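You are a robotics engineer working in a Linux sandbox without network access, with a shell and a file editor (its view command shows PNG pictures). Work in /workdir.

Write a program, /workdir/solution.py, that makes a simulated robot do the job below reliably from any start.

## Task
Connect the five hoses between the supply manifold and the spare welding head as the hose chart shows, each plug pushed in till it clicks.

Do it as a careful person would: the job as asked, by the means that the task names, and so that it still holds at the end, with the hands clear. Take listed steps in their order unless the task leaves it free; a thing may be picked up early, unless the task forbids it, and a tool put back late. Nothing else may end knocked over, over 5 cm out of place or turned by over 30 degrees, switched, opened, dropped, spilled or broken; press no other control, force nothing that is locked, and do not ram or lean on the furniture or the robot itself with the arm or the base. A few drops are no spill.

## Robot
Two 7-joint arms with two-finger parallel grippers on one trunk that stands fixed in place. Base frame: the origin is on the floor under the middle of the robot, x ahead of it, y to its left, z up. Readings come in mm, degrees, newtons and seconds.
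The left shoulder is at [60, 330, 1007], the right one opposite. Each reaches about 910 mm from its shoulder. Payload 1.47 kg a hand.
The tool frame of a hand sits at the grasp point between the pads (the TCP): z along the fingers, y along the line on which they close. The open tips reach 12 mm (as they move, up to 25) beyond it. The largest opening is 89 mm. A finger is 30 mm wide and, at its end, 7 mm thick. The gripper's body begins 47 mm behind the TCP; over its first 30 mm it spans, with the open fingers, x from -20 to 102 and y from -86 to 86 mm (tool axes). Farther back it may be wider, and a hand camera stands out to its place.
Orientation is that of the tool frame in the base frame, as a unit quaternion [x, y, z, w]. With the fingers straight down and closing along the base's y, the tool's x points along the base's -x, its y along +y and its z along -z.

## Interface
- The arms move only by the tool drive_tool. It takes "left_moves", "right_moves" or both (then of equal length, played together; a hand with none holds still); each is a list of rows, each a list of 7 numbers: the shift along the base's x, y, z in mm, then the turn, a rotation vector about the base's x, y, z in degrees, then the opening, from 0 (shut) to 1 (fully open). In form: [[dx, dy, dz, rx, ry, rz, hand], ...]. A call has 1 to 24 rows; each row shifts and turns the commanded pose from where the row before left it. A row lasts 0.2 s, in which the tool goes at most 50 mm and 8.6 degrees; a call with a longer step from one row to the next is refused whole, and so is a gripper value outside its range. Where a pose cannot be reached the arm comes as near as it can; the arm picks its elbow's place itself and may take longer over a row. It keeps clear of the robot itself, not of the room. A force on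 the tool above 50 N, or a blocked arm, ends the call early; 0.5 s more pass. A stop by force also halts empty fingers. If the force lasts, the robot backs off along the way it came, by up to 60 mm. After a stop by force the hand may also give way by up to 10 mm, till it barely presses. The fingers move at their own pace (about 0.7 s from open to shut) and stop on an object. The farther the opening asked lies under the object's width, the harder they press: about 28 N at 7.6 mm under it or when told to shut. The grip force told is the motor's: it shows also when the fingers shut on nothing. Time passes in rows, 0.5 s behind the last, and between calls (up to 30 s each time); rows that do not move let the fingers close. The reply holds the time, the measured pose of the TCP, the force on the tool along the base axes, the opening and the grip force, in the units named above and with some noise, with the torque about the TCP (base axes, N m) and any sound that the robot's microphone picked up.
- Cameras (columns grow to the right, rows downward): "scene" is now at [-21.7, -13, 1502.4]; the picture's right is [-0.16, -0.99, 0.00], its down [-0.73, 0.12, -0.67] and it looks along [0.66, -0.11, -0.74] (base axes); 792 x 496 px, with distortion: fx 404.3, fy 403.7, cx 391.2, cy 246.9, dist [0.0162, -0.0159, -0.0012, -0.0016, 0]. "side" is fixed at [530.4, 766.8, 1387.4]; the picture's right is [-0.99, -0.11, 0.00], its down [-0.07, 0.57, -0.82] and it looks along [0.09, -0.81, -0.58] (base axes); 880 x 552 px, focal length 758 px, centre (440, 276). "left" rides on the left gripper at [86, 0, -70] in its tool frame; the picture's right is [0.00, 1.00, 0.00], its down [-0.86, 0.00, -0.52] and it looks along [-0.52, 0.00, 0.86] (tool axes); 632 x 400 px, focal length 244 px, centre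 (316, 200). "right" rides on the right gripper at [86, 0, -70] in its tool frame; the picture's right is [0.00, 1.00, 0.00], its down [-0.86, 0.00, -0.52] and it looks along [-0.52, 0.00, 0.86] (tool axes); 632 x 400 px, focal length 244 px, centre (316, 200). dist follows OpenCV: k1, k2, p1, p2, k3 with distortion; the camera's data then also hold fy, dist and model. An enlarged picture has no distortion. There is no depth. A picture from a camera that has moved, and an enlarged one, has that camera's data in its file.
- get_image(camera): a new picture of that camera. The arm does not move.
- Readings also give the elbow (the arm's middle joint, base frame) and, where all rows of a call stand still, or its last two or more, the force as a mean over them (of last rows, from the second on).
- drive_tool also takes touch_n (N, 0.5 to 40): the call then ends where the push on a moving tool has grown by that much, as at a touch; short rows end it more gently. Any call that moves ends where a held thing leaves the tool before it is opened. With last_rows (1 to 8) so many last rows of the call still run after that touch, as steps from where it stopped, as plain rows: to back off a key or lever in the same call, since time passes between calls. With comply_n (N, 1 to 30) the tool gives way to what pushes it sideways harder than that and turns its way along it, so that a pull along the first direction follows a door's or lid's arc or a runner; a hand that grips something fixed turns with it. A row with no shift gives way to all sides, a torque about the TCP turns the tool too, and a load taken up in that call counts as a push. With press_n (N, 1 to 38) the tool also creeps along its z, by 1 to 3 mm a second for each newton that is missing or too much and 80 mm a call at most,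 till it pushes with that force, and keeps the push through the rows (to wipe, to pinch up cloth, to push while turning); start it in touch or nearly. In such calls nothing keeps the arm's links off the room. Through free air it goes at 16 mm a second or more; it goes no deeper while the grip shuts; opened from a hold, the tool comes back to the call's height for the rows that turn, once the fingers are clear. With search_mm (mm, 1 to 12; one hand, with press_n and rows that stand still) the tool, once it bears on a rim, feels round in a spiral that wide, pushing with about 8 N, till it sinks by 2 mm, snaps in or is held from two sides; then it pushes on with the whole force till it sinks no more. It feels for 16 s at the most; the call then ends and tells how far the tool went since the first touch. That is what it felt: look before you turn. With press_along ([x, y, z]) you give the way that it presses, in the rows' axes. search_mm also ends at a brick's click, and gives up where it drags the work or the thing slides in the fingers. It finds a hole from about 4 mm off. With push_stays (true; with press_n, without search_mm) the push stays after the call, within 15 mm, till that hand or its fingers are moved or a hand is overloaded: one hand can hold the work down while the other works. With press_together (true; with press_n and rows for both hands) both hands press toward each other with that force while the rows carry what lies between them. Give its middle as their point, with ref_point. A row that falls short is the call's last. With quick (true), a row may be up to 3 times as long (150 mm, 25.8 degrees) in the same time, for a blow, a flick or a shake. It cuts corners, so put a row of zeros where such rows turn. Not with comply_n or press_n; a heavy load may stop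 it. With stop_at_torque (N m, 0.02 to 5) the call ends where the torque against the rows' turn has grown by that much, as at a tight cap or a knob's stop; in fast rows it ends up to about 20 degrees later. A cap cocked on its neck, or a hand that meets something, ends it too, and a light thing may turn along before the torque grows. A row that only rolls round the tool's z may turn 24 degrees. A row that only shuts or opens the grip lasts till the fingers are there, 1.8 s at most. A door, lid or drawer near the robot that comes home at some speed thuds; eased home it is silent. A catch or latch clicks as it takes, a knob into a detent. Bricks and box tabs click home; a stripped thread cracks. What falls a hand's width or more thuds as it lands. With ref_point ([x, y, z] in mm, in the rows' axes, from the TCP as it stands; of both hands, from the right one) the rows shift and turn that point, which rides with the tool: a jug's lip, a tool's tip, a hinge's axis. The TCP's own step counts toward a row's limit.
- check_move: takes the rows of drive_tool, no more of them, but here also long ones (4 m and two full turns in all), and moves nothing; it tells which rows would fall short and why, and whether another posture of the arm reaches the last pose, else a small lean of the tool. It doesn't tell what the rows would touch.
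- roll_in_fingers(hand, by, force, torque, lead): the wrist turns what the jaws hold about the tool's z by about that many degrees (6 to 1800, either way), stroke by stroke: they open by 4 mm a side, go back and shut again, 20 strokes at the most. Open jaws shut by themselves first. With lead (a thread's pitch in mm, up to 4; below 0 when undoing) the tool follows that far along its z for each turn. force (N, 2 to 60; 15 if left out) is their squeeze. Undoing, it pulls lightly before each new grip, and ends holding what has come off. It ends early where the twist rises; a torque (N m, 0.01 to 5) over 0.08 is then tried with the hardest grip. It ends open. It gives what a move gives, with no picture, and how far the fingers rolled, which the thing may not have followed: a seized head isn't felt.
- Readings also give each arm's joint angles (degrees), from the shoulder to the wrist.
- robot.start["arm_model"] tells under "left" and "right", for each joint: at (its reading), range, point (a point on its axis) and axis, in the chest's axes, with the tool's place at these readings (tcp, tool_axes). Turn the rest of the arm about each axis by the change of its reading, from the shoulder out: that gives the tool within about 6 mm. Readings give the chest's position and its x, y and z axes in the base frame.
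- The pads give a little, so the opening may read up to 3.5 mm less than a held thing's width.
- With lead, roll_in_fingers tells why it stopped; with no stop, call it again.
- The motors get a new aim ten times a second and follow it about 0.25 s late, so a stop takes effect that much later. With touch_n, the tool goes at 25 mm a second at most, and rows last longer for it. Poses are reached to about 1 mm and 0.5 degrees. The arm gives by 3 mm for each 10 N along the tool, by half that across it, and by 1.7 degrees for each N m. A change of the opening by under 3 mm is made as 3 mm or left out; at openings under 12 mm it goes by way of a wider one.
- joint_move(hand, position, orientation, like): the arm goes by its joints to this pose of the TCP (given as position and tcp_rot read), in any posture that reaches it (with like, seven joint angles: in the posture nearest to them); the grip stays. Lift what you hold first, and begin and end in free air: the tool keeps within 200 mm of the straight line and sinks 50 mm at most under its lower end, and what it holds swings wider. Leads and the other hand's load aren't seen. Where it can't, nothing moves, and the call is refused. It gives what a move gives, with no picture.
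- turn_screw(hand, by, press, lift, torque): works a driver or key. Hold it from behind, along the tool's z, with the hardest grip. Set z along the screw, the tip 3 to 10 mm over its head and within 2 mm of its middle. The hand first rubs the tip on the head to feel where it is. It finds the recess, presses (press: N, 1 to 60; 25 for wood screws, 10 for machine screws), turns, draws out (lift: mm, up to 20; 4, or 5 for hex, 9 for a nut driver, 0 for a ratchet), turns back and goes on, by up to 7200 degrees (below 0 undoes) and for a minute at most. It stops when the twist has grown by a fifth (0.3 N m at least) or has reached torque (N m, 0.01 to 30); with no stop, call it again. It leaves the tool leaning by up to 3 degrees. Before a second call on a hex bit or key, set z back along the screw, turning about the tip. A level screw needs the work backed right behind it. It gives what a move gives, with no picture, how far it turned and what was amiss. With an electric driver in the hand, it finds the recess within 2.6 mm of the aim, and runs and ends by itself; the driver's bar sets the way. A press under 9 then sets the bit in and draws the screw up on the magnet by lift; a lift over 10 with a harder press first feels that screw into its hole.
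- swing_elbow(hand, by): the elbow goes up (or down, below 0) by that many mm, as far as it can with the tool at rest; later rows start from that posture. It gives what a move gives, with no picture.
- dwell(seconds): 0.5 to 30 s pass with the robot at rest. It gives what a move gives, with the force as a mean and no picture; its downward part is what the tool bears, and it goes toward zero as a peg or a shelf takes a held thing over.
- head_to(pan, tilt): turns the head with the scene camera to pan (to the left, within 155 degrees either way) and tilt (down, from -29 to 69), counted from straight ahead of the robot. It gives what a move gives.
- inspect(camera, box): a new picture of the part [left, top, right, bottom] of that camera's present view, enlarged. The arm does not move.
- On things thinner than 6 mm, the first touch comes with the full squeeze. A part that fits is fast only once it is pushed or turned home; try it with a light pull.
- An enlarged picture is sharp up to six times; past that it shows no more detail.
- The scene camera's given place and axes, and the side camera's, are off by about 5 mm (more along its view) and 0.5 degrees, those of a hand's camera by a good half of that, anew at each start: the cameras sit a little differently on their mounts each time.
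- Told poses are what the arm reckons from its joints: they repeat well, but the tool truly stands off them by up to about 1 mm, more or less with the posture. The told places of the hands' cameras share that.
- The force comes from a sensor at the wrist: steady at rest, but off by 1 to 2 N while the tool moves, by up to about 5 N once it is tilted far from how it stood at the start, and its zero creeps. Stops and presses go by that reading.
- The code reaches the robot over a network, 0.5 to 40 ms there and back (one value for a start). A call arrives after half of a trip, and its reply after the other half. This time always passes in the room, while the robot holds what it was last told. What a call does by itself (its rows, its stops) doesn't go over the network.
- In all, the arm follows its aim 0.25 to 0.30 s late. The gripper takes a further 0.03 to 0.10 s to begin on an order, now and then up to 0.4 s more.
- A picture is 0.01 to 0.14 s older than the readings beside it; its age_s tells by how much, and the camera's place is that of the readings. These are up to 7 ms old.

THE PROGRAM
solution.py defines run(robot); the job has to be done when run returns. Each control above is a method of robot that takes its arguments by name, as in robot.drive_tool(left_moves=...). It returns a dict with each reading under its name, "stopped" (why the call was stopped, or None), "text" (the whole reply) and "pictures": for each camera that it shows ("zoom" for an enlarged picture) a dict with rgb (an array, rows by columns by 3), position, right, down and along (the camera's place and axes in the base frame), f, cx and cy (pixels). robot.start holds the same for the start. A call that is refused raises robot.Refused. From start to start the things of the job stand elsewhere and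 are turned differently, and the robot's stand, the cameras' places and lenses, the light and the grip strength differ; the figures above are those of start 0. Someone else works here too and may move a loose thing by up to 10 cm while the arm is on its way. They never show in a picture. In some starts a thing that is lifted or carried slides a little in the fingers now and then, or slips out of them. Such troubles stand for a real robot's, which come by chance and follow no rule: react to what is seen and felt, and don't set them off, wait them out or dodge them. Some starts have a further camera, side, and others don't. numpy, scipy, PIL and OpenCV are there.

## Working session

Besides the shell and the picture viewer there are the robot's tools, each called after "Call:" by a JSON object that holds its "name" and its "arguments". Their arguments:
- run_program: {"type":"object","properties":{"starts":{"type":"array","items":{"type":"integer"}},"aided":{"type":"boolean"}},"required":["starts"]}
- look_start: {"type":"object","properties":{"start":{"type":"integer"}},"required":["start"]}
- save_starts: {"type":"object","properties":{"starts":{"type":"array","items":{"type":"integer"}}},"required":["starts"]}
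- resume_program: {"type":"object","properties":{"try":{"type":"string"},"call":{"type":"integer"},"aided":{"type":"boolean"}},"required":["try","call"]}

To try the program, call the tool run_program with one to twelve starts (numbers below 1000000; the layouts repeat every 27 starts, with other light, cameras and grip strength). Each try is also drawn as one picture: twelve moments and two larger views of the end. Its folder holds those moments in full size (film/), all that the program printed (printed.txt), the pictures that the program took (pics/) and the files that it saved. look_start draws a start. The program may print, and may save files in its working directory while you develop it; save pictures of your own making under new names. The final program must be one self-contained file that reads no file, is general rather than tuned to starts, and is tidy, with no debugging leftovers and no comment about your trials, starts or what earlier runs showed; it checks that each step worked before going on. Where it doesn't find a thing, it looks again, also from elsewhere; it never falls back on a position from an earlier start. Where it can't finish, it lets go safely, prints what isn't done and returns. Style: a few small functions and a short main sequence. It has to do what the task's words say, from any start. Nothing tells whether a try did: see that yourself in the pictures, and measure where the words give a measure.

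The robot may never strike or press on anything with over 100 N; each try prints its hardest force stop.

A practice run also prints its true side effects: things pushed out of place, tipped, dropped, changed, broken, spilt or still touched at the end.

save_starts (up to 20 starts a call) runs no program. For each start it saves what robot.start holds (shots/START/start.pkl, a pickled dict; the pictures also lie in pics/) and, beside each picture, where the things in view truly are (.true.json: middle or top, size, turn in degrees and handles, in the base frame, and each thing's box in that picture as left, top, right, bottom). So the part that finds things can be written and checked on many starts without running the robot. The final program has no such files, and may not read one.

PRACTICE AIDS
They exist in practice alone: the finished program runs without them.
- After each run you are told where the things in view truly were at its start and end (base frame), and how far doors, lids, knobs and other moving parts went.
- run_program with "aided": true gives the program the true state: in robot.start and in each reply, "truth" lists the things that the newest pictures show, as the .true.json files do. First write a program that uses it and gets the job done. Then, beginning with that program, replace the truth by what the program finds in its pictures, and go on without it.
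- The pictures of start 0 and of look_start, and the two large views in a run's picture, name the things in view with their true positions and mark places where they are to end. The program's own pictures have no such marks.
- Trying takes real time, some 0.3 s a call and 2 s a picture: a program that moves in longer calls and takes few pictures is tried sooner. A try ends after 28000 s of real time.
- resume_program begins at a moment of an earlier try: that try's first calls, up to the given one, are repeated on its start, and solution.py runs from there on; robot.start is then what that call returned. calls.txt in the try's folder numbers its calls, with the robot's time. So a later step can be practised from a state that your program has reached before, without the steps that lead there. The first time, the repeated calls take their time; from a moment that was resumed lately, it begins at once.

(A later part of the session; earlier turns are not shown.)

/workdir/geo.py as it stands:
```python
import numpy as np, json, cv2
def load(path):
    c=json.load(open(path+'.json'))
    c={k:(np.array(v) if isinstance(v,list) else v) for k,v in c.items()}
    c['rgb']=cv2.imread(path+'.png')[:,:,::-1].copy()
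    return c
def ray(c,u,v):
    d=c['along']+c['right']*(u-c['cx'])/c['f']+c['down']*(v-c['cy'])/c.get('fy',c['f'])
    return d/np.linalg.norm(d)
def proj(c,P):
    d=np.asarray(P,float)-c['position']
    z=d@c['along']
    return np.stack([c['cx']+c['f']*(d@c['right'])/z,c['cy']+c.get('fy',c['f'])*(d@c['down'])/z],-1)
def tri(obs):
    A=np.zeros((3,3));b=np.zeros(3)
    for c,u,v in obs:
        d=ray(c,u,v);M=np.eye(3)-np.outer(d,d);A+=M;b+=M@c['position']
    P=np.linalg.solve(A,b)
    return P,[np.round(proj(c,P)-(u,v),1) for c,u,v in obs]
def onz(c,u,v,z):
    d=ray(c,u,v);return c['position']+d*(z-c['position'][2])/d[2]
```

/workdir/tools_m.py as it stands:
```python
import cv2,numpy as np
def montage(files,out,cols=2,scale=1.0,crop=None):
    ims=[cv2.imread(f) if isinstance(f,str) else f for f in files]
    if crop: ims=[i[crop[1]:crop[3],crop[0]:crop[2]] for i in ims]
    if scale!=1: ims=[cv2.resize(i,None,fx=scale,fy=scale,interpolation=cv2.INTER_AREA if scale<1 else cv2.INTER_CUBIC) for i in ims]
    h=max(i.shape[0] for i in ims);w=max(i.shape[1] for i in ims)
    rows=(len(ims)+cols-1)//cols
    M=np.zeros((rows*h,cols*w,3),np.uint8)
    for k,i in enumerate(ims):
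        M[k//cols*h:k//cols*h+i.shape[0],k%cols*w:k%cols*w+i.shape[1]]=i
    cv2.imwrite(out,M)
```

```bash
cd /workdir && cat parts/30_plugs.py parts/40_arm.py
```

```text
def find_plugs(picture, colour, points):
    """Plugs of a colour that seem to lie level on a grid of points 2 mm apart, best first."""
    blob = ndimage.gaussian_filter(picture.read(colour, points), 2.2)
    peaks = points[(blob > 0.7) & (blob > ndimage.maximum_filter(blob, 5) - 0.03)
                   & (ndimage.uniform_filter(blob, 25) < 0.55)]
    peaks = peaks[::len(peaks) // 1500 + 1]
    centres, axes = np.broadcast_arrays(peaks[:, None], heading(np.arange(0, 360, 7.5)))
    parts = [(colour, [-11, -6, 0, 6, 11], [-5.5, -5, 0, 5, 5.5], 0.6), (colour, [-8, 0, 8], [-12, 12], -0.35),
             ("metal", [19, 22, 25], [0], 0.15), ("metal", [-18], [0], 0.1), (colour, [-20, 20], [-8.5, 8.5], -0.25),
             (colour, [-27, -32, -37], [-1.5, 1.5], 0.2), (colour, [33, 38], [-1.5, 1.5], -0.2)]
    scores = sum(weight * picture.read(layer, around(centres, axes, grid(along, across))).mean(-1)
                 for layer, along, across, weight in parts)
    plugs = []
    while scores.size and scores.max() > 0.75:
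        i, j = np.unravel_index(scores.argmax(), scores.shape)
        plugs.append(Plug(centres[i, j], axes[i, j], scores[i, j]))
        scores[np.linalg.norm(peaks - peaks[i], axis=1) < 12] = 0
    return plugs


def fit_sleeve(picture, colour, plug, ends=(1, -1)):
    """The plug moved so that its sleeve fits the outline in a picture; the score is the share of good edges."""
    def edge(starts, way, low, high):
        steps = np.arange(low, high, 0.05)
        values = picture.read(colour, starts[:, None] + steps[:, None] * way)
        fall = -ndimage.gaussian_filter1d(values, 10, order=1, mode="nearest")
        return np.where(fall.max(1) > 0.01, steps[fall.argmax(1)], np.nan)

    centre, axis = plug.centre, plug.axis
    along = np.linspace(-11, 11, 23)
    for _ in range(4):
        across = unit(np.cross(picture.origin - centre, axis))
        left, right = (edge(centre + along[:, None] * axis, way, 4, 11) for way in (across, -across))
        if np.isfinite(left + right).sum() < 8:
            return Plug(centre, axis, 0)
        good = abs(left + right - np.nanpercentile(left + right, 60, method="lower")) < 0.5
        if good.sum() < 6:
            return Plug(centre, axis, 0)
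        slope, shift = np.polyfit(along[good], (left - right)[good] / 2, 1)
        centre, axis = centre + shift * across, unit(axis + slope * across)
        centre = picture.origin + (centre - picture.origin) * SLEEVE_WIDTH / (left + right)[good].mean()
        flanks = centre + np.array([[-5.7], [-5.3], [5.3], [5.7]]) * across
        shifts = np.concatenate([end * (edge(flanks, end * axis, 6, 22) - SLEEVE_LENGTH / 2) for end in ends])
        if np.isnan(shifts).all():
            return Plug(centre, axis, 0)
        centre = centre + np.nanmedian(shifts) * axis
    return Plug(centre, axis, good.mean())


def triangulate(sightings):
    """The plug in space from two (picture, plug) pairs; the score is how far the lines of sight miss."""
    origins = np.array([picture.origin for picture, _ in sightings])
    rays = unit(np.array([plug.centre for _, plug in sightings]) - origins)
    depths = np.linalg.lstsq(rays.T * [1, -1], origins[1] - origins[0], rcond=None)[0]
    nearest = origins + depths[:, None] * rays
    axis = unit(np.cross(*np.cross(rays, [plug.axis for _, plug in sightings])))
    return Plug(nearest.mean(0), axis * np.sign(axis @ sightings[0][1].axis), np.linalg.norm(nearest[0] - nearest[1]))


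def trace_hose(picture, colour, plug, length=150):
    """Points 5 mm apart along the hose from the back of a plug on."""
    paths = (plug.centre - 22 * plug.axis)[None, None]
    ways, scores = np.array([bearing(-plug.axis)]), np.zeros(1)
    bends = np.arange(-12, 13, 3)
    for _ in range(length // 5):
        ways = (ways[:, None] + bends).ravel()
        paths = np.repeat(paths, len(bends), 0)
        ends = paths[:, -1] + 5 * heading(ways)
        own = picture.read(colour, around(ends, heading(ways), grid([0], [-2, 0, 2]))).mean(1)
        scores = (scores[:, None] - (bends / 18) ** 2).ravel() + np.maximum(own, 0.4 * picture.read("hose", ends))
        order = np.argsort(-scores)
        _, first = np.unique(np.c_[ends[order] // 1.5, ways[order] // 6], axis=0, return_index=True)
        keep = order[np.sort(first)[:80]]
        paths, ways, scores = np.concatenate([paths, ends[:, None]], 1)[keep], ways[keep], scores[keep]
    return paths[0]


# ---------------------------------------------------------------- one arm

class Arm:
    """Moves, grip and camera of one hand. Its azimuth counts on through whole turns of the wrist."""

    def __init__(self, robot, name):
        self.robot, self.name, self.side = robot, name, SIDE[name]
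        self.shoulder = np.array([60, 330 * self.side, 1007])
        self.opening, self.camera_error = FULL_OPEN, np.zeros(3)
        self.azimuth = self.side * robot.start[name + "_joint angles"][6]
        self.note(robot.start)
        self.first_view = Picture(robot.start["pictures"][name]), self.position, self.rotation

    def note(self, reply):
        self.position = np.array(reply[self.name + "_position"])
        self.rotation = Rotation.from_quat(reply[self.name + "_tcp_rot"])
        self.gap = reply[self.name + "_finger_gap"]
        self.force = np.array(reply[self.name + "_contact_force"])
        self.azimuth = nearest_turn(bearing(self.rotation.apply(X)), self.azimuth)

    def drive(self, shifts, turns=None, **options):
        """Play rows of shifts and turns; returns the last reply, which tells of any stop."""
        turns = np.zeros_like(shifts) if turns is None else turns
        rows = np.c_[shifts, turns, np.full(len(shifts), self.opening / FULL_OPEN)].tolist()
        for first in range(0, len(rows), 24):
            reply = self.robot.drive_tool(**{self.name + "_moves": rows[first:first + 24]}, **options)
            self.note(reply)
            if reply["stopped"]:
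                break
        return reply

    def move(self, position, rotation=None, azimuth=None, step=40, slack=6, **options):
        """Go straight to a pose, the wrist turning to that azimuth; a stop or a miss is a setback."""
        if rotation is None:
            rotation, azimuth = self.rotation, self.azimuth
        azimuth = nearest_turn(bearing(rotation.apply(X)), azimuth or 0)
        lean = turn(Z, -self.azimuth) * self.rotation
        swing = (turn(Z, -azimuth) * rotation * lean.inv()).as_rotvec(degrees=True)
        spin, shift = azimuth - self.azimuth, position - self.position
        count = int(max(np.linalg.norm(shift) / step, (abs(spin) + np.linalg.norm(swing)) / min(7, step / 2))) + 1
        parts = np.linspace(0, 1, count + 1)[:, None]
        poses = turn(Z, self.azimuth + parts * spin) * turn(swing, parts) * lean
        turns = (poses[1:] * poses[:-1].inv()).as_rotvec(degrees=True)
        reply = self.drive(np.tile(shift / count, (count, 1)), turns, **options)
        if reply["stopped"] or np.linalg.norm(position - self.position) > slack:
            raise Setback(f"the {self.name} hand did not arrive ({reply['stopped'] or 'out of reach'})")

    def carry(self, position, rotation=None, azimuth=None):
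        """Move with a hose in the fingers, stopping where it catches."""
        self.move(position, rotation, azimuth, step=10, touch_n=12)
        if self.gap < 3:
            raise Setback(f"the hose slipped from the {self.name} hand")

    def grip(self, opening):
        self.opening = opening
        self.drive(np.zeros((1, 3)))

    def back_out(self, distance):
        self.move(self.position - distance * self.rotation.apply(Z), step=20, slack=np.inf)

    def park(self):
        """Rise clear of the work and go where the head camera sees the whole table."""
        if self.position[2] < 890:
            self.move(np.r_[self.position[:2], 900], step=25, slack=np.inf)
        self.move(np.array([340, 480 * self.side, 1000]), tool(), slack=np.inf)

    def look(self, points=None):
        """A picture from the hand camera, enlarged round the points if there are any."""
        if points is None:
            data = self.robot.get_image(camera=self.name)["pictures"][self.name]
        else:
            picture, position, rotation = self.first_view
            box = picture.box(position + (rotation * self.rotation.inv()).apply(points.reshape(-1, 3) - self.position))
            data = self.robot.inspect(camera=self.name, box=box)["pictures"]["zoom"]
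        return Picture(data, self.rotation.apply(self.camera_error))

    def to_tool(self, plug):
        return plug._replace(centre=self.rotation.inv().apply(plug.centre - self.position),
                             axis=self.rotation.inv().apply(plug.axis))

    def to_base(self, plug):
        return plug._replace(centre=self.position + self.rotation.apply(plug.centre), axis=self.rotation.apply(plug.axis))
```

```bash
cd /workdir && cat parts/50_cell.py parts/60_steps.py parts/90_dev.py tmp/off.py
```

```text
# ---------------------------------------------------------------- the table and where to grip

class Bench:
    """The two blocks, which ports are filled, and the search for places to grip a hose."""

    def __init__(self, blocks, arms):
        self.blocks, self.arms = blocks, arms
        self.connected = set()  # (colour, hand)
        self.failed = []  # spots at which a try went wrong

    def port(self, colour, hand):
        block = self.blocks[hand]
        return block.mouths[PORT_LABELS[hand].index(CHART[colour][hand])], block.axis

    def open_ends(self):
        return [(colour, hand) for colour in CHART for hand in SIDE if (colour, hand) not in self.connected]

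    def solid(self, points, margin=0):
        """Whether any of the points lies in a block or in a connected plug."""
        boxes = [(block.mouths[2], block.axis, box) for hand, block in self.blocks.items() for box in SOLIDS[hand]]
        boxes += [(*self.port(*end), ((-40, -7, -7), (8, 7, 7))) for end in self.connected]
        for origin, axis, (low, high) in boxes:
            local = (points - origin) @ np.array([axis, np.cross(Z, axis), Z]).T
            if ((local > np.subtract(low, margin)) & (local < np.add(high, margin))).all(-1).any():
                return True
        return False

    def hidden(self, picture, point):
        return self.solid(point + np.arange(0, 200, 3)[:, None] * unit(picture.origin - point), 2)

    def rate(self, picture, colour, hand, point, way):
        """The cost of gripping the hose at a point with the hand camera that way, and the hand's azimuth."""
        arm = self.arms[hand]
        reach = np.linalg.norm((point - arm.shoulder)[:2])
        easy = bearing(point - arm.shoulder) - 22 * arm.side
        wanted = nearest_turn(bearing(way), easy)
        azimuth = np.clip(wanted, easy - 160, easy + 160)
        fingers = around(point + 55 * Z, heading(azimuth), grid([-16, 0, 16], np.linspace(-45, 45, 7)))
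        body = around(point + 78 * Z, heading(azimuth), np.r_[grid([-30, 0, 30], np.linspace(-62, 62, 7)).reshape(-1, 2),
                                                             grid([55, 80, 104], [-20, 20]).reshape(-1, 2)])
        if reach > ARM_REACH or self.solid(np.r_[fingers, body], 7) \
                or picture.read(colour, around(point, way, grid([-10, -5, 0, 5, 10], [0]))).mean() < 0.6:
            return np.inf, azimuth
        pads = around(point, heading(azimuth), grid(np.arange(-18, 19, 3), [-21, -17, -13, -9, 9, 13, 17, 21]))
        clutter = np.maximum(picture.read("hose", pads), picture.read("metal", pads)).mean()
        failures = sum(3 if np.linalg.norm(spot.point - point) < 30 else 0.7 for spot in self.failed if spot.colour == colour)
        return (25 * clutter + 8 * (1 - picture.read("table", pads).mean()) + ((wanted - azimuth) / 15) ** 2
                + max(0, reach - 660) / 30 + failures), azimuth

    def plug_spots(self, picture, colour, area):
        """Places a little behind a loose plug, for the hand that passes it to the hand of an open port."""
        holders = [hand for hand in SIDE if (colour, OTHER[hand]) not in self.connected]
        for plug in find_plugs(picture, colour, area + 7 * Z):
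            if self.hidden(picture, plug.centre):
                continue
            path = trace_hose(picture, colour, plug)
            path += (path - picture.origin) * 4 / (picture.origin[2] - path[0, 2])
            unseen = np.cumsum(1 - picture.read(colour, path))
            for i in range(10, 25):
                way = unit(path[i - 3] - path[i + 3])
                bend = np.degrees(np.arccos(np.clip(way @ plug.axis, -1, 1)))
                shape = ((5 * i - 70) / 35) ** 2 + (bend / 30) ** 2 + 0.5 * (unseen[i] - unseen[1]) + 10 * max(0, 1 - plug.score)
                for hand in holders:
                    cost, azimuth = self.rate(picture, colour, hand, path[i], way)
                    yield Spot(cost + shape, colour, hand, path[i], azimuth, plug)

    def drag_spots(self, picture, colour, area):
        """Places anywhere on a hose by which it can be drawn into the open."""
        points = area + 3 * Z
        ridge = ndimage.gaussian_filter(picture.read(colour, points), 1.5)
        points = points[(ridge > 0.45) & (ridge < 0.95) & ((ridge == ndimage.maximum_filter(ridge, (1, 5)))
                                                           | (ridge == ndimage.maximum_filter(ridge, (5, 1))))]
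        centres, ways = np.broadcast_arrays(points[:, None], heading(np.arange(0, 180, 7.5)))
        scores = (picture.read(colour, around(centres, ways, grid(np.arange(-21, 22, 7), [-2, 2]))).mean(-1)
                  * picture.read("table", around(centres, ways, grid([-14, 0, 14], [-10, 10]))).mean(-1))
        fixed = [self.port(colour, hand)[0] for hand in SIDE if (colour, hand) in self.connected]
        pieces = np.flatnonzero(scores.max(1, initial=0) > 0.6)
        for i in pieces[::len(pieces) // 60 + 1]:
            if self.hidden(picture, points[i]):
                continue
            tether = sum(max(0, 170 - np.linalg.norm(points[i] - mouth)) / 20 for mouth in fixed)
            for hand in SIDE:
                for sense in (1, -1):
                    cost, azimuth = self.rate(picture, colour, hand, points[i], sense * ways[i, scores[i].argmax()])
                    yield Spot(cost + DRAG_COST + tether + abs(azimuth) / 200 + abs(points[i, 0] - 670) / 60,
                               colour, hand, points[i], azimuth, None)

    def best_spot(self, pictures):
        """The cheapest spot on the hoses still to do, a hose that is half done first; None if there is none."""
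        area = level_patch(np.array([660, 0, TABLE_Z]), 220, 560)
        spots = []
        for colour in {colour for colour, _ in self.open_ends()}:
            wait = WAIT[colour] - 12 * any((colour, hand) in self.connected for hand in SIDE)
            found = [spot for picture in pictures for spot in self.plug_spots(picture, colour, area)]
            if min([spot.cost for spot in found], default=np.inf) > DRAG_COST:
                found += [spot for picture in pictures for spot in self.drag_spots(picture, colour, area)]
            spots += [(spot.cost + wait, spot) for spot in found if np.isfinite(spot.cost)]
        return min(spots, key=lambda pair: pair[0])[1] if spots else None


# ---------------------------------------------------------------- steps

def scene_pictures(robot, boxes, shifts):
    return [Picture(robot.inspect(camera="scene", box=box)["pictures"]["zoom"], shift) for box, shift in zip(boxes, shifts)]


def look_down(arm, camera, points=None):
    """Put the hand camera at a place, looking straight down, and take a picture."""
    rotation = tool(0, PLUG_TILT)
    arm.move(camera - rotation.apply(CAMERA_MOUNT), rotation, slack=np.inf)
    return arm.look(points)


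def measure_block(arm, rough):
    """Calibrate the hand camera on the fingers and find the ports in the posture that fills them."""
    picture = look_down(arm, rough + [-125, 0, 230])
    arm.camera_error = camera_error(picture, arm.position, arm.rotation, arm.gap)
    picture.origin += arm.rotation.apply(arm.camera_error)
    block = fit_ports([picture], rough)
    middle = rough if block is None else block.mouths[2]
    pictures = []
    for aside in (-50, 50, 0):
        pictures.append(look_down(arm, middle + [-105, aside, 175], level_patch(middle, 30, 118, 4)))
        block = fit_ports(pictures, middle)
        if block is not None and len(pictures) > 1:
            break
    return block


def pick_hose(bench, spot):
    """Look at the spot from above, grip the hose there and lift it; returns the spot as it was seen."""
    arm = bench.arms[spot.hand]
    arm.opening = 24
    ahead = heading(spot.azimuth)
    arm.move(spot.point + 55 * ahead + 175 * Z, tool(spot.azimuth), spot.azimuth, slack=np.inf)
    picture = arm.look()
    area = level_patch(np.r_[spot.point[:2], TABLE_Z], *[30 if spot.plug is None else 180] * 2)
    finder = bench.drag_spots if spot.plug is None else bench.plug_spots
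    near = [seen for seen in finder(picture, spot.colour, area)
            if seen.hand == spot.hand and abs(seen.azimuth - spot.azimuth) < 60 and seen.cost < spot.cost + 6]
    if not near:
        raise Setback(f"no place to grip the {spot.colour} hose where it was seen")
    spot = min(near, key=lambda seen: seen.cost + np.linalg.norm(seen.point - spot.point) / 40)
    touch = np.r_[spot.point[:2], TABLE_Z + FINGER_REACH]
    arm.move(touch + 125 * Z, tool(spot.azimuth), spot.azimuth)
    arm.move(touch + 40 * Z, step=20)
    way = touch + 4 * Z - arm.position
    arm.drive(np.r_[np.tile(way / 12, (12, 1)), np.tile(-0.7 * Z, (12, 1))], touch_n=4)
    if arm.position[2] > touch[2] + 8:
        raise Setback(f"something is in the way of the {spot.colour} hose")
    arm.grip(0)
    if not 3.5 < arm.gap < 8:
        raise Setback(f"the fingers closed to {arm.gap} mm instead of on the {spot.colour} hose")
    return spot


def drag_hose(arm, spot):
    """Draw the hose away from the blocks and towards the middle of the table."""
    target = np.array([540, np.clip(spot.point[1], -300, 300), TABLE_Z + 60])
    if np.linalg.norm((target - spot.point)[:2]) < 60:
        target = np.array([600, spot.point[1] + 90 * arm.side * (1 if spot.point[1] * arm.side < 200 else -1), TABLE_Z + 60])
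    arm.carry(arm.position + 20 * Z)
    arm.carry(target)


def present_plug(holder, spot):
    """Hold the plug level at the handover place, the hand rolled out of the way; returns where it should be."""
    plug = holder.to_tool(spot.plug)
    length = np.linalg.norm(plug.centre[:2])
    droop = 0.43 * (length - 57)
    bend = np.clip(bearing(plug.axis), -35, 35)
    rotation = turn(Y, -droop) * tool(roll=-85 * holder.side) * turn(Z, -bend)
    sag = np.radians(droop) * 0.55 * length * Z
    holder.carry(holder.position + 25 * Z)
    holder.carry(np.array([min(holder.position[0], 590), 0.7 * holder.position[1], 860]))
    position = HANDOVER + sag - rotation.apply(plug.centre)
    holder.carry(position, rotation)
    return holder.to_base(plug).centre - sag


def find_held_plug(taker, colour, near):
    """Find the plug that the other hand holds up, from two places above it."""
    sightings = []
    for aside in (75, 0):
        picture = look_down(taker, near + [-10, aside * taker.side, 195], level_patch(near, 75, 70, 5))
        plugs = [fit_sleeve(picture, colour, plug) for plug in find_plugs(picture, colour, level_patch(near, 50, 50))
                 if plug.axis[0] > 0.3]
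        plugs = [plug for plug in plugs if plug.score > 0.4 and abs(plug.centre[2] - near[2]) < 60]
        if not plugs:
            raise Setback(f"the {colour} plug is not seen in the air")
        sightings.append((picture, min(plugs, key=lambda plug: np.linalg.norm(plug.centre - near))))
        near = sightings[-1][1].centre
    plug = triangulate(sightings)
    if plug.score > 3 or plug.axis[0] < 0.7:
        raise Setback(f"the {colour} plug does not hang well")
    return plug


def take_plug(taker, holder, colour, near):
    """Take the plug by its sleeve and free the other hand; returns the plug in the tool's axes."""
    taker.opening = 36
    plug = find_held_plug(taker, colour, near)
    aim = turn(Z, bearing(plug.axis)) * turn(Y, -np.degrees(np.arcsin(plug.axis[2])))
    rotation = aim * tool(0, PLUG_TILT, -10 * taker.side)
    position = plug.centre - (rotation * tool(0, PLUG_TILT).inv()).apply(PLUG_SEAT)
    taker.move(position - 50 * rotation.apply(Z), rotation, step=20)
    taker.move(position, rotation, step=8, slack=3)
    taker.grip(0)
    if not 11 < taker.gap < 16:
        raise Setback(f"the fingers closed to {taker.gap} mm instead of on the {colour} plug")
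    plug = taker.to_tool(plug)
    holder.grip(30)
    holder.back_out(90)
    holder.park()
    return plug


def recheck_plug(arm, colour, held):
    """Where the plug sits in the fingers now, in the tool's axes."""
    was = arm.to_base(held._replace(centre=held.centre * [1, 0, 1], axis=unit(held.axis * [1, 0, 1])))
    picture = arm.look(level_patch(was.centre + 8 * was.axis, 32, 24))
    seen = fit_sleeve(picture, colour, was)
    if seen.score < 0.3:
        raise Setback(f"the {colour} plug is not seen in the fingers")
    depth, new_depth = (np.linalg.norm(plug.centre - picture.origin) for plug in (was, seen))
    if abs(new_depth - depth) < 4:
        seen = seen._replace(centre=picture.origin + (seen.centre - picture.origin) * depth / new_depth)
    return arm.to_tool(seen)


def enter_port(arm, colour, held, mouth, axis):
    """Carry the plug to its port and poke gently round the place until the tip goes in."""
    def pose(depth, offset=(0, 0)):
        level = tool(bearing(axis), PLUG_TILT)
        rotation = Rotation.align_vectors([axis], [level.apply(held.axis)])[0] * level
        tip = held.centre + (SLEEVE_LENGTH / 2 + TIP_LENGTH) * held.axis
        return mouth + depth * axis + offset[0] * np.cross(Z, axis) + offset[1] * Z - rotation.apply(tip), rotation

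    position, rotation = pose(-22)
    arm.carry(position + 70 * Z, rotation)
    arm.carry(position)
    held = recheck_plug(arm, colour, held)
    arm.move(*pose(-6), step=5)
    offsets = [(1.5 * i + 0.75 * (j % 2), 1.3 * j) for i in range(-2, 3) for j in range(-4, 5)]
    for offset in sorted(offsets, key=lambda o: np.hypot(1.7 * o[0], o[1]))[:18]:
        start = pose(-3, offset)[0]
        arm.drive(np.r_[np.tile((start - arm.position) / 4, (4, 1)), np.tile(0.7 * axis, (15, 1))], touch_n=9)
        if (arm.position - pose(0)[0]) @ axis > 4:
            return
        arm.move(arm.position + ((start - arm.position) @ axis) * axis, step=3)
    raise Setback(f"the {colour} plug does not find its port")


def push_home(arm, axis):
    """Push the entered plug until it clicks, taking it farther back if the fingers cannot get it there."""
    for _ in range(2):
        slack = arm.force
        reply = arm.drive(np.tile(0.9 * axis, (24, 1)), touch_n=26)
        arm.drive(np.tile(-0.05 * max(0, (slack - arm.force) @ axis) * axis, (3, 1)))
        if "snap" in reply["text"]:
            return
        arm.grip(22)
        arm.move(arm.position - 12 * axis, step=5)
        arm.grip(0)
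    raise Setback("the plug did not click")


def let_go(arm):
    """Lay down what the hand holds, clear of the blocks, and park it."""
    if arm.opening == 0 and arm.gap > 3:
        place = np.array([min(arm.position[0], 600), arm.position[1], TABLE_Z + 55])
        try:
            if arm.position[2] > TABLE_Z + 75:
                arm.carry(np.r_[place[:2], arm.position[2]], tool(arm.azimuth), arm.azimuth)
                arm.carry(place)
        except Setback:
            pass
    if arm.opening == 0:
        arm.grip(24)
    arm.park()


def connect_end(bench, spot):
    holder, taker = bench.arms[spot.hand], bench.arms[OTHER[spot.hand]]
    spot = pick_hose(bench, spot)
    if spot.plug is None:
        drag_hose(holder, spot)
        let_go(holder)
        return
    held = take_plug(taker, holder, spot.colour, present_plug(holder, spot))
    mouth, axis = bench.port(spot.colour, taker.name)
    enter_port(taker, spot.colour, held, mouth, axis)
    push_home(taker, axis)
    bench.connected.add((spot.colour, taker.name))
    print(f"{spot.colour} hose clicked into {CHART[spot.colour][taker.name]}")
    taker.grip(24)
    taker.back_out(70)
    taker.park()


def run(robot):
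    arms = {hand: Arm(robot, hand) for hand in SIDE}
    for arm in arms.values():
        arm.park()
    robot.head_to(pan=0, tilt=50)
    scene = Picture(robot.get_image(camera="scene")["pictures"]["scene"])
    boxes = [scene.box(level_patch(np.array([660, 260 * side, TABLE_Z]), 220, 320, 20)) for side in SIDE.values()]
    pictures = scene_pictures(robot, boxes, [0, 0])
    blocks, shifts = {}, []
    for arm, rough in zip(arms.values(), find_rows(pictures)):
        blocks[arm.name] = measure_block(arm, rough)
        arm.park()
        seen = fit_ports(pictures, rough)
        shifts.append(0 if seen is None else blocks[arm.name].mouths[2] - seen.mouths[2])
    bench = Bench(blocks, arms)
    for _ in range(MAX_TRIES):
        if not bench.open_ends():
            break
        spot = bench.best_spot(scene_pictures(robot, boxes, shifts))
        if spot is None:
            break
        try:
            connect_end(bench, spot)
        except Setback as setback:
            print("setback:", setback)
            bench.failed.append(spot)
            for arm in sorted(arms.values(), key=lambda arm: arm.opening == 0):
                let_go(arm)
    for colour, hand in bench.open_ends():
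        print(f"not done: {colour} hose to {CHART[colour][hand]}")


# ======== dev logging ========
import time as _time
np.set_printoptions(precision=2, suppress=True, linewidth=200)
_T0 = _time.time(); _N = [0]; _CLK = [0]; _P = [0]
def _fmt(v):
    if isinstance(v, Plug): return 'Plug(%s %s %.2f)' % (v.centre, v.axis.round(3).tolist(), v.score)
    if isinstance(v, Spot): return 'Spot(%.1f %s %s %s az%.0f %s)' % (v.cost, v.colour, v.hand, v.point.round(), v.azimuth, _fmt(v.plug))
    if isinstance(v, Block): return 'Block(%s yaw %.2f)' % (v.mouths[2], bearing(v.axis))
    if isinstance(v, list): return '[' + ', '.join(map(_fmt, v)) + ']'
    return str(v)
def _log(*a): print('  #%d t%.0f' % (_N[0], _CLK[0]), *a)
def _wrap(owner, name):
    f = getattr(owner, name) if owner else globals()[name]
    def g(*a, **k):
        r = f(*a, **k); _log(name, '->', _fmt(r)); return r
    setattr(owner, name, g) if owner else globals().__setitem__(name, g)
for _n in 'camera_error fit_ports find_rows pick_hose present_plug fit_sleeve triangulate take_plug recheck_plug'.split(): _wrap(None, _n)
_wrap(Bench, 'best_spot')
_fp = fit_ports
def fit_ports(pictures, rough):
    if len(pictures) == 2 and pictures[0].origin[2] < 1200:
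        S = [{k: (o, d) for k, o, d in find_bores(p, rough)} for p in pictures]; P = {}
        for k in set(S[0]) & set(S[1]):
            (o0, d0), (o1, d1) = S[0][k], S[1][k]
            t = np.linalg.lstsq(np.c_[d0, -d1], o1 - o0, rcond=None)[0]; P[k] = (o0 + t[0] * d0 + o1 + t[1] * d1) / 2
        _log('stereo', np.array([P[k] for k in sorted(P)]).round(2).tolist())
    return _fp(pictures, rough)
class _Robot:
    def __init__(s, r): s.r = r; s.start = r.start
    def __getattr__(s, n):
        if n == 'Refused': return s.r.Refused
        def f(**k):
            r = getattr(s.r, n)(**k); _N[0] += 1; _CLK[0] = r.get('clock', _CLK[0])
            extra = [l[:120] for l in r['text'].split('\n') if l and not l.startswith(('left_', 'right_', 'chest', 'head pan', 'clock', 'left joints', 'right joints'))]
            if n == 'drive_tool':
                h = 'left' if 'left_moves' in k else 'right'; rows = np.array(k[h + '_moves'])
                print('      .%d t%.0f %s n%d d%s %s-> %s F%s gap%.1f q%s %s' % (_N[0], _CLK[0], h[0], len(rows), rows[:, :3].sum(0).round(1), 'T%s ' % k['touch_n'] if 'touch_n' in k else '',
                      r[h + '_position'], r[h + '_contact_force'], r[h + '_finger_gap'], np.round(r[h + '_joint angles']).astype(int).tolist(), extra or ''))
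            else:
                T = [(t['name'][0], t['centre'], t.get('tilt')) for t in r.get('truth', []) if t['name'].endswith('plug') and t['centre'][2] > 765]
                print('      .%d %s %s' % (_N[0], n, k), 'p%d' % _P[0] if n in ('inspect', 'get_image') else '', T or '')
                _P[0] += n in ('inspect', 'get_image')
            return r
        return f
_run = run
def run(robot):
    _run(_Robot(robot)); print('END calls', _N[0], 'clock', _CLK[0], 'real', round(_time.time() - _T0))
import sys;sys.path.insert(0,'/workdir')
import glob,json
from geo import load
from tools_m import montage
for f in sorted(glob.glob('/workdir/parts/[0-8]*.py')): exec(compile(open(f).read(),f,'exec'))
PAL={'blue':(255,80,0),'green':(0,220,0),'red':(0,0,255),'yellow':(0,230,230),'white':(255,255,255)}
def paint(p):
    o=sum(p.layers[k][...,None]*np.array(v) for k,v in PAL.items())
    return np.clip(o,0,255).astype(np.uint8)
def truth(s):
    T=[]
    for f in glob.glob(f'/workdir/shots/{s}/pics/*.true.json'):
        for t in json.load(open(f))['things']:
            if t['name'].endswith('plug') and (t['name'].split()[0],t['centre']) not in T: T.append((t['name'].split()[0],t['centre']))
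    return T
def handpic(f,e=None):
    c=load(f);p=Picture(c)
    loc=np.array([[0,1,0],[-.8557,0,-.5174],[-.5174,0,.8557]])
    R=Rotation.from_matrix(p.axes.T@loc);pos=p.origin-R.apply([86,0,-70])
    if e is None: e=camera_error(p,pos,R,88.7)
    p.origin=p.origin+R.apply(e);p.rgb=c['rgb']
    return p,e
def rectify(p,P):
    return np.stack([p.read(k,P) for k in 'bgr'],-1).astype(np.uint8)
def drawplug(im,p,pl,col=(255,0,255),k=1):
    q=p.pixel(around(pl.centre,pl.axis,[(14,7),(-14,7),(-14,-7),(14,-7),(14,7),(14,0),(28,0)]))*k
    cv2.polylines(im,[(q*16).astype(np.int32)],False,col,1,cv2.LINE_AA,4)
    cv2.putText(im,'%.2f'%pl.score,tuple(int(v) for v in q[-1]),0,.4,(255,255,255))
def drawpath(im,p,P,col=(0,0,0)):
    cv2.polylines(im,[(p.pixel(P)*16).astype(np.int32)],False,col,1,cv2.LINE_AA,4)
def pics(run):
    import re
    fs=[f[:-4] for f in glob.glob(f'/workdir/runs/{run}/pics/*.png') if '/000_' not in f]
    return sorted(fs,key=lambda f:int(f.split('/')[-1].split('_')[0]))
```

```bash
cd /workdir && grep -v '^      \.' runs/014_start0/printed.txt | cut -c1-220 | head -230; ls runs/014_start0; cat geo.py tools_m.py | head -80
```

```text
  #8 t14 find_rows -> [[733.5 222.  798. ], [ 744. -156.  798.]]
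  #10 t16 camera_error -> [-0.5   1.25 -0.75]
  #10 t16 fit_ports -> Block([725.76 219.59 798.06] yaw -0.26)
  #12 t18 fit_ports -> Block([725.49 219.95 797.98] yaw -0.18)
  #14 t19 stereo [[725.86, 316.2, 797.72], [725.88, 268.17, 797.55], [725.76, 220.0, 797.52], [725.67, 171.93, 797.41], [725.55, 123.85, 797.37]]
  #14 t19 fit_ports -> Block([725.59 220.07 797.76] yaw -0.15)
  #16 t23 fit_ports -> Block([730.48 222.12 808.24] yaw 0.29)
  #18 t26 camera_error -> [ 2.25  0.   -1.75]
  #18 t26 fit_ports -> Block([ 725.58 -160.72  798.74] yaw -0.09)
  #20 t28 fit_ports -> Block([ 725.8  -160.47  798.6 ] yaw -0.13)
  #22 t30 stereo [[726.11, -64.24, 798.29], [726.06, -112.3, 798.22], [726.03, -160.32, 798.11], [725.99, -208.48, 798.0], [725.95, -256.65, 797.94]]
  #22 t30 fit_ports -> Block([ 725.89 -160.35  798.35] yaw -0.11)
  #24 t34 fit_ports -> Block([ 733.84 -157.86  807.12] yaw 0.30)
  #26 t34 best_spot -> Spot(0.0 yellow right [585. -72. 743.] az96 Plug([572.  20. 747.] [-0.131, 0.991, 0.0] 1.05))
  #32 t48 pick_hose -> Spot(0.0 yellow right [585. -71. 743.] az98 Plug([570.96  22.17 747.  ] [-0.131, 0.991, 0.0] 1.05))
  #36 t63 present_plug -> [653.92  -0.3  920.97]
  #38 t66 fit_sleeve -> Plug([657.57   4.77 920.68] [0.999, -0.036, 0.013] 1.00)
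  #40 t67 fit_sleeve -> Plug([657.39   4.33 924.57] [1.0, -0.03, -0.0] 0.91)
  #40 t67 triangulate -> Plug([657.66   4.33 919.43] [0.999, -0.03, 0.03] 0.01)
  #46 t78 take_plug -> Plug([ 9.3   0.58 14.69] [0.866, -0.0, 0.5] 0.01)
  #49 t87 fit_sleeve -> Plug([673.52 125.32 789.33] [1.0, -0.008, -0.0] 0.96)
  #49 t87 recheck_plug -> Plug([ 3.   -0.26 22.03] [0.866, 0.007, 0.501] 0.96)
setback: the yellow plug does not find its port
  #92 t171 best_spot -> Spot(0.7 yellow left [552. 140. 743.] az75 Plug([574. 228. 747.] [0.259, 0.966, 0.0] 1.02))
  #98 t186 pick_hose -> Spot(0.7 yellow left [547. 139. 743.] az72 Plug([571.54 230.42 747.  ] [0.259, 0.966, 0.0] 1.01))
  #102 t199 present_plug -> [654.3    0.28 918.57]
  #104 t202 fit_sleeve -> Plug([657.74  -6.11 924.49] [1.0, 0.016, 0.006] 0.91)
  #106 t204 fit_sleeve -> Plug([657.93  -3.11 926.59] [0.999, 0.034, 0.0] 0.96)
  #106 t204 triangulate -> Plug([658.32  -2.96 915.63] [0.998, 0.035, -0.047] 0.13)
  #112 t214 take_plug -> Plug([10.33 -1.08 15.15] [0.868, 0.001, 0.497] 0.13)
  #115 t226 fit_sleeve -> Plug([ 674.05 -209.25  794.68] [1.0, 0.005, -0.002] 0.70)
  #115 t226 recheck_plug -> Plug([ 6.35 -0.25 18.25] [0.868, -0.009, 0.497] 0.70)
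setback: the yellow plug does not find its port
  #158 t308 best_spot -> Spot(2.0 yellow right [ 625. -150.  743.] az-31 Plug([ 718. -216.  747.] [0.793, -0.609, 0.0] 1.02))
  #164 t322 pick_hose -> Spot(1.5 yellow right [ 623. -151.  743.] az-34 Plug([ 707.36 -212.26  747.  ] [0.793, -0.609, 0.0] 1.03))
  #168 t335 present_plug -> [654.87  -0.22 918.46]
  #170 t338 fit_sleeve -> Plug([660.85 -10.93 914.25] [0.995, -0.095, -0.015] 1.00)
  #172 t340 fit_sleeve -> Plug([660.87 -12.31 920.68] [0.995, -0.098, 0.0] 1.00)
  #172 t340 triangulate -> Plug([661.27 -12.35 910.95] [0.995, -0.098, -0.022] 0.31)
  #178 t351 take_plug -> Plug([ 8.93  0.51 15.6 ] [0.866, 0.003, 0.5] 0.31)
  #181 t361 fit_sleeve -> Plug([673.4  124.51 788.44] [1.0, 0.002, -0.0] 0.78)
  #181 t361 recheck_plug -> Plug([ 1.72 -0.07 22.2 ] [0.866, 0.001, 0.5] 0.78)
setback: the plug did not click
  #203 t399 best_spot -> Spot(3.9 red right [ 657. -235.  743.] az72 Plug([ 638. -110.  747.] [-0.5, 0.866, 0.0] 1.05))
  #209 t412 pick_hose -> Spot(4.1 red right [ 657. -234.  743.] az70 Plug([ 637.46 -108.79  747.  ] [-0.5, 0.866, 0.0] 1.05))
  #213 t427 present_plug -> [655.72   1.18 919.36]
setback: the red plug is not seen in the air
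  #223 t449 best_spot -> Spot(1.6 red right [617. -76. 743.] az10 Plug([684. -36. 747.] [0.793, 0.609, 0.0] 1.04))
  #229 t462 pick_hose -> Spot(1.6 red right [615. -75. 743.] az13 Plug([682.8  -36.03 747.  ] [0.793, 0.609, 0.0] 1.03))
  #232 t472 present_plug -> [654.6   -0.15 920.25]
setback: the red plug is not seen in the air
  #242 t496 best_spot -> Spot(2.8 red left [581.   2. 743.] az10 Plug([640.  36. 747.] [0.793, 0.609, 0.0] 0.98))
  #248 t510 pick_hose -> Spot(2.6 red left [562.   3. 743.] az13 Plug([629.11  35.59 747.  ] [0.866, 0.5, 0.0] 0.95))
  #251 t520 present_plug -> [654.97   0.95 920.54]
  #253 t524 fit_sleeve -> Plug([656.73  19.01 933.22] [0.991, 0.137, 0.003] 0.78)
  #255 t526 fit_sleeve -> Plug([656.9   24.29 932.01] [0.983, 0.186, 0.001] 0.48)
  #255 t526 triangulate -> Plug([657.26  24.55 922.35] [0.977, 0.187, -0.1] 0.01)
  #261 t537 take_plug -> Plug([ 9.08  0.61 15.68] [0.866, 0.002, 0.499] 0.01)
  #264 t546 fit_sleeve -> Plug([ 673.66 -111.23  792.58] [1.0, 0.013, -0.003] 0.78)
  #264 t546 recheck_plug -> Plug([ 4.34  0.03 19.1 ] [0.866, -0.013, 0.499] 0.78)
setback: the red plug does not find its port
  #307 t630 best_spot -> Spot(3.2 red right [ 621. -130.  743.] az-8 Plug([ 696. -112.  747.] [0.924, 0.383, 0.0] 1.03))
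  #313 t644 pick_hose -> Spot(3.3 red right [ 621. -129.  743.] az-6 Plug([ 692.75 -113.57  747.  ] [0.924, 0.383, 0.0] 1.03))
  #316 t654 present_plug -> [655.24  -1.03 919.84]
  #318 t658 fit_sleeve -> Plug([647.29  15.5  920.51] [0.913, 0.408, -0.007] 0.52)
setback: the red plug is not seen in the air
  #328 t679 best_spot -> Spot(3.9 red left [592. -56. 743.] az7 Plug([666. -20. 747.] [0.793, 0.609, 0.0] 1.01))
  #334 t695 pick_hose -> Spot(4.0 red left [588. -54. 743.] az5 Plug([663.55 -20.14 747.  ] [0.793, 0.609, 0.0] 1.01))
  #337 t704 present_plug -> [655.19   1.27 919.78]
  #339 t708 fit_sleeve -> Plug([659.11  -0.16 923.19] [0.999, 0.037, 0.014] 0.83)
  #341 t710 fit_sleeve -> Plug([658.9    1.   932.76] [1.0, 0.005, -0.0] 0.43)
  #341 t710 triangulate -> Plug([659.32   1.01 920.09] [0.995, 0.005, 0.099] 0.08)
  #347 t720 take_plug -> Plug([ 9.18 -0.72 14.93] [0.866, 0.003, 0.5] 0.08)
  #350 t729 fit_sleeve -> Plug([ 673.89 -112.66  795.  ] [1.0, -0.004, 0.005] 0.52)
  #350 t729 recheck_plug -> Plug([ 8.58 -0.34 14.36] [0.866, 0.009, 0.5] 0.52)
setback: the plug did not click
  #368 t757 best_spot -> Spot(0.4 green left [614.  64. 743.] az-81 Plug([616.  -8. 747.] [-0.0, -1.0, 0.0] 1.05))
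  #374 t772 pick_hose -> Spot(0.3 green left [611.  68. 743.] az-86 Plug([612.49  -5.99 747.  ] [-0.0, -1.0, 0.0] 1.05))
  #378 t786 present_plug -> [653.41  -0.26 921.65]
  #380 t789 fit_sleeve -> Plug([655.29  -2.74 921.3 ] [1.0, -0.026, -0.01] 1.00)
  #382 t790 fit_sleeve -> Plug([653.66   0.15 951.86] [1.0, 0.017, 0.002] 0.78)
  #382 t790 triangulate -> Plug([655.5    0.82 911.53] [0.991, 0.019, -0.132] 0.47)
  #388 t800 take_plug -> Plug([ 8.89  0.07 16.01] [0.866, 0.007, 0.5] 0.47)
  #391 t811 fit_sleeve -> Plug([ 675.03 -161.14  804.16] [1.0, -0.007, -0.001] 0.48)
  #391 t811 recheck_plug -> Plug([11.23  0.03 10.43] [0.866, 0.005, 0.5] 0.48)
green hose clicked into ARGON
  #410 t849 best_spot -> Spot(0.0 green right [629. -13. 743.] az12 Plug([720.  10. 747.] [0.966, 0.259, 0.0] 1.05))
  #416 t863 pick_hose -> Spot(0.1 green right [623. -12. 743.] az10 Plug([715.22   9.38 747.  ] [0.966, 0.259, 0.0] 1.04))
  #419 t874 present_plug -> [655.28   0.36 920.15]
  #421 t877 fit_sleeve -> Plug([658.78   4.36 914.02] [0.998, 0.056, -0.02] 1.00)
  #423 t879 fit_sleeve -> Plug([658.78   2.1  915.25] [1.0, -0.02, 0.0] 0.74)
  #423 t879 triangulate -> Plug([659.25   2.01 907.28] [0.972, -0.022, -0.235] 0.01)
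  #429 t890 take_plug -> Plug([10.1  -0.25 16.46] [0.865, -0.002, 0.501] 0.01)
  #433 t907 fit_sleeve -> Plug([674.91 316.78 801.61] [1.0, -0.015, -0.003] 0.48)
  #433 t907 recheck_plug -> Plug([ 8.92 -0.16 15.43] [0.865, 0.011, 0.501] 0.48)
green hose clicked into NOZZLE
  #445 t928 best_spot -> Spot(4.2 yellow left [592. 143. 743.] az-19 Plug([676. 112. 747.] [0.924, -0.383, 0.0] 0.99))
setback: something is in the way of the yellow hose
  #455 t945 best_spot -> Spot(6.9 yellow left [586. 145. 743.] az-19 Plug([674. 112. 747.] [0.924, -0.383, 0.0] 1.02))
setback: the fingers closed to 0.0 mm instead of on the yellow hose
  #467 t964 best_spot -> Spot(7.2 red left [560. -63. 743.] az-8 Plug([672. -20. 747.] [0.793, 0.609, 0.0] 0.96))
  #473 t978 pick_hose -> Spot(7.5 red left [557. -60. 743.] az-7 Plug([668.31 -19.21 747.  ] [0.793, 0.609, 0.0] 1.03))
  #476 t988 present_plug -> [656.1    0.3  919.77]
  #478 t991 fit_sleeve -> Plug([659.15  -2.35 906.27] [0.989, -0.147, -0.006] 0.83)
  #480 t992 fit_sleeve -> Plug([659.82   2.8  900.84] [0.999, 0.043, 0.001] 0.91)
  #480 t992 triangulate -> Plug([660.06   3.07 890.73] [0.863, 0.049, -0.504] 0.33)
  #486 t1004 take_plug -> Plug([ 8.82 -0.15 15.39] [0.865, -0.001, 0.502] 0.33)
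setback: the right hand did not arrive (stopped in row 7 (right hand): the force on the tool changed by as much as was asked; the commanded pose now lies on the row's line, as far along as the tool got)
  #495 t1022 best_spot -> Spot(7.2 blue left [614. 174. 743.] az-60 None)
setback: something is in the way of the blue hose
  #505 t1039 best_spot -> Spot(7.6 red right [ 621. -147.  743.] az-13 Plug([ 708. -138.  747.] [0.991, 0.131, 0.0] 0.94))
  #511 t1051 pick_hose -> Spot(7.6 red right [ 572. -130.  743.] az7 Plug([688.65 -94.84 747.  ] [1.0, 0.0, 0.0] 0.90))
  #514 t1060 present_plug -> [656.12  -0.17 920.71]
  #516 t1064 fit_sleeve -> Plug([653.7  -26.58 884.59] [0.964, -0.265, 0.003] 1.00)
  #518 t1066 fit_sleeve -> Plug([653.84 -31.02 881.52] [0.931, -0.366, 0.0] 1.00)
  #518 t1066 triangulate -> Plug([654.11 -31.09 874.37] [0.904, -0.353, -0.241] 0.29)
  #525 t1078 take_plug -> Plug([ 9.52  0.32 15.59] [0.865, -0.001, 0.501] 0.29)
  #529 t1092 fit_sleeve -> Plug([675.31 221.03 798.43] [1.0, -0.012, 0.001] 0.52)
  #529 t1092 recheck_plug -> Plug([ 9.11 -0.18 15.23] [0.865, 0.01, 0.501] 0.52)
red hose clicked into COOL OUT
  #539 t1110 best_spot -> Spot(11.3 red right [620. -40. 743.] az-53 None)
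setback: no place to grip the red hose where it was seen
  #545 t1119 best_spot -> Spot(12.9 red left [560.  24. 743.] az-38 None)
  #551 t1134 pick_hose -> Spot(13.1 red left [550.  16. 743.] az-45 None)
setback: the left hand did not arrive (stopped in row 9 (left hand): the force on the tool changed by as much as was asked; the commanded pose now lies on the row's line, as far along as the tool got)
  #559 t1147 best_spot -> Spot(14.1 red left [532. 130. 743.] az38 None)
  #565 t1160 pick_hose -> Spot(14.1 red left [532. 132. 743.] az38 None)
not done: blue hose to COOL IN
not done: blue hose to WATER OUT
not done: red hose to WATER BACK
not done: yellow hose to CROSS JET
not done: yellow hose to JET AIR
not done: white hose to PURGE
not done: white hose to DRY AIR
END calls 570 clock 1171.3 real 2331
calls.txt
film
film.png
pics
printed.txt
solution.py
import numpy as np, json, cv2
def load(path):
    c=json.load(open(path+'.json'))
    c={k:(np.array(v) if isinstance(v,list) else v) for k,v in c.items()}
    c['rgb']=cv2.imread(path+'.png')[:,:,::-1].copy()
    return c
def ray(c,u,v):
    d=c['along']+c['right']*(u-c['cx'])/c['f']+c['down']*(v-c['cy'])/c.get('fy',c['f'])
    return d/np.linalg.norm(d)
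def proj(c,P):
    d=np.asarray(P,float)-c['position']
    z=d@c['along']
    return np.stack([c['cx']+c['f']*(d@c['right'])/z,c['cy']+c.get('fy',c['f'])*(d@c['down'])/z],-1)
def tri(obs):
    A=np.zeros((3,3));b=np.zeros(3)
    for c,u,v in obs:
        d=ray(c,u,v);M=np.eye(3)-np.outer(d,d);A+=M;b+=M@c['position']
    P=np.linalg.solve(A,b)
    return P,[np.round(proj(c,P)-(u,v),1) for c,u,v in obs]
def onz(c,u,v,z):
    d=ray(c,u,v);return c['position']+d*(z-c['position'][2])/d[2]
import cv2,numpy as np
def montage(files,out,cols=2,scale=1.0,crop=None):
    ims=[cv2.imread(f) if isinstance(f,str) else f for f in files]
    if crop: ims=[i[crop[1]:crop[3],crop[0]:crop[2]] for i in ims]
    if scale!=1: ims=[cv2.resize(i,None,fx=scale,fy=scale,interpolation=cv2.INTER_AREA if scale<1 else cv2.INTER_CUBIC) for i in ims]
    h=max(i.shape[0] for i in ims);w=max(i.shape[1] for i in ims)
    rows=(len(ims)+cols-1)//cols
    M=np.zeros((rows*h,cols*w,3),np.uint8)
    for k,i in enumerate(ims):
        M[k//cols*h:k//cols*h+i.shape[0],k%cols*w:k%cols*w+i.shape[1]]=i
    cv2.imwrite(out,M)
```

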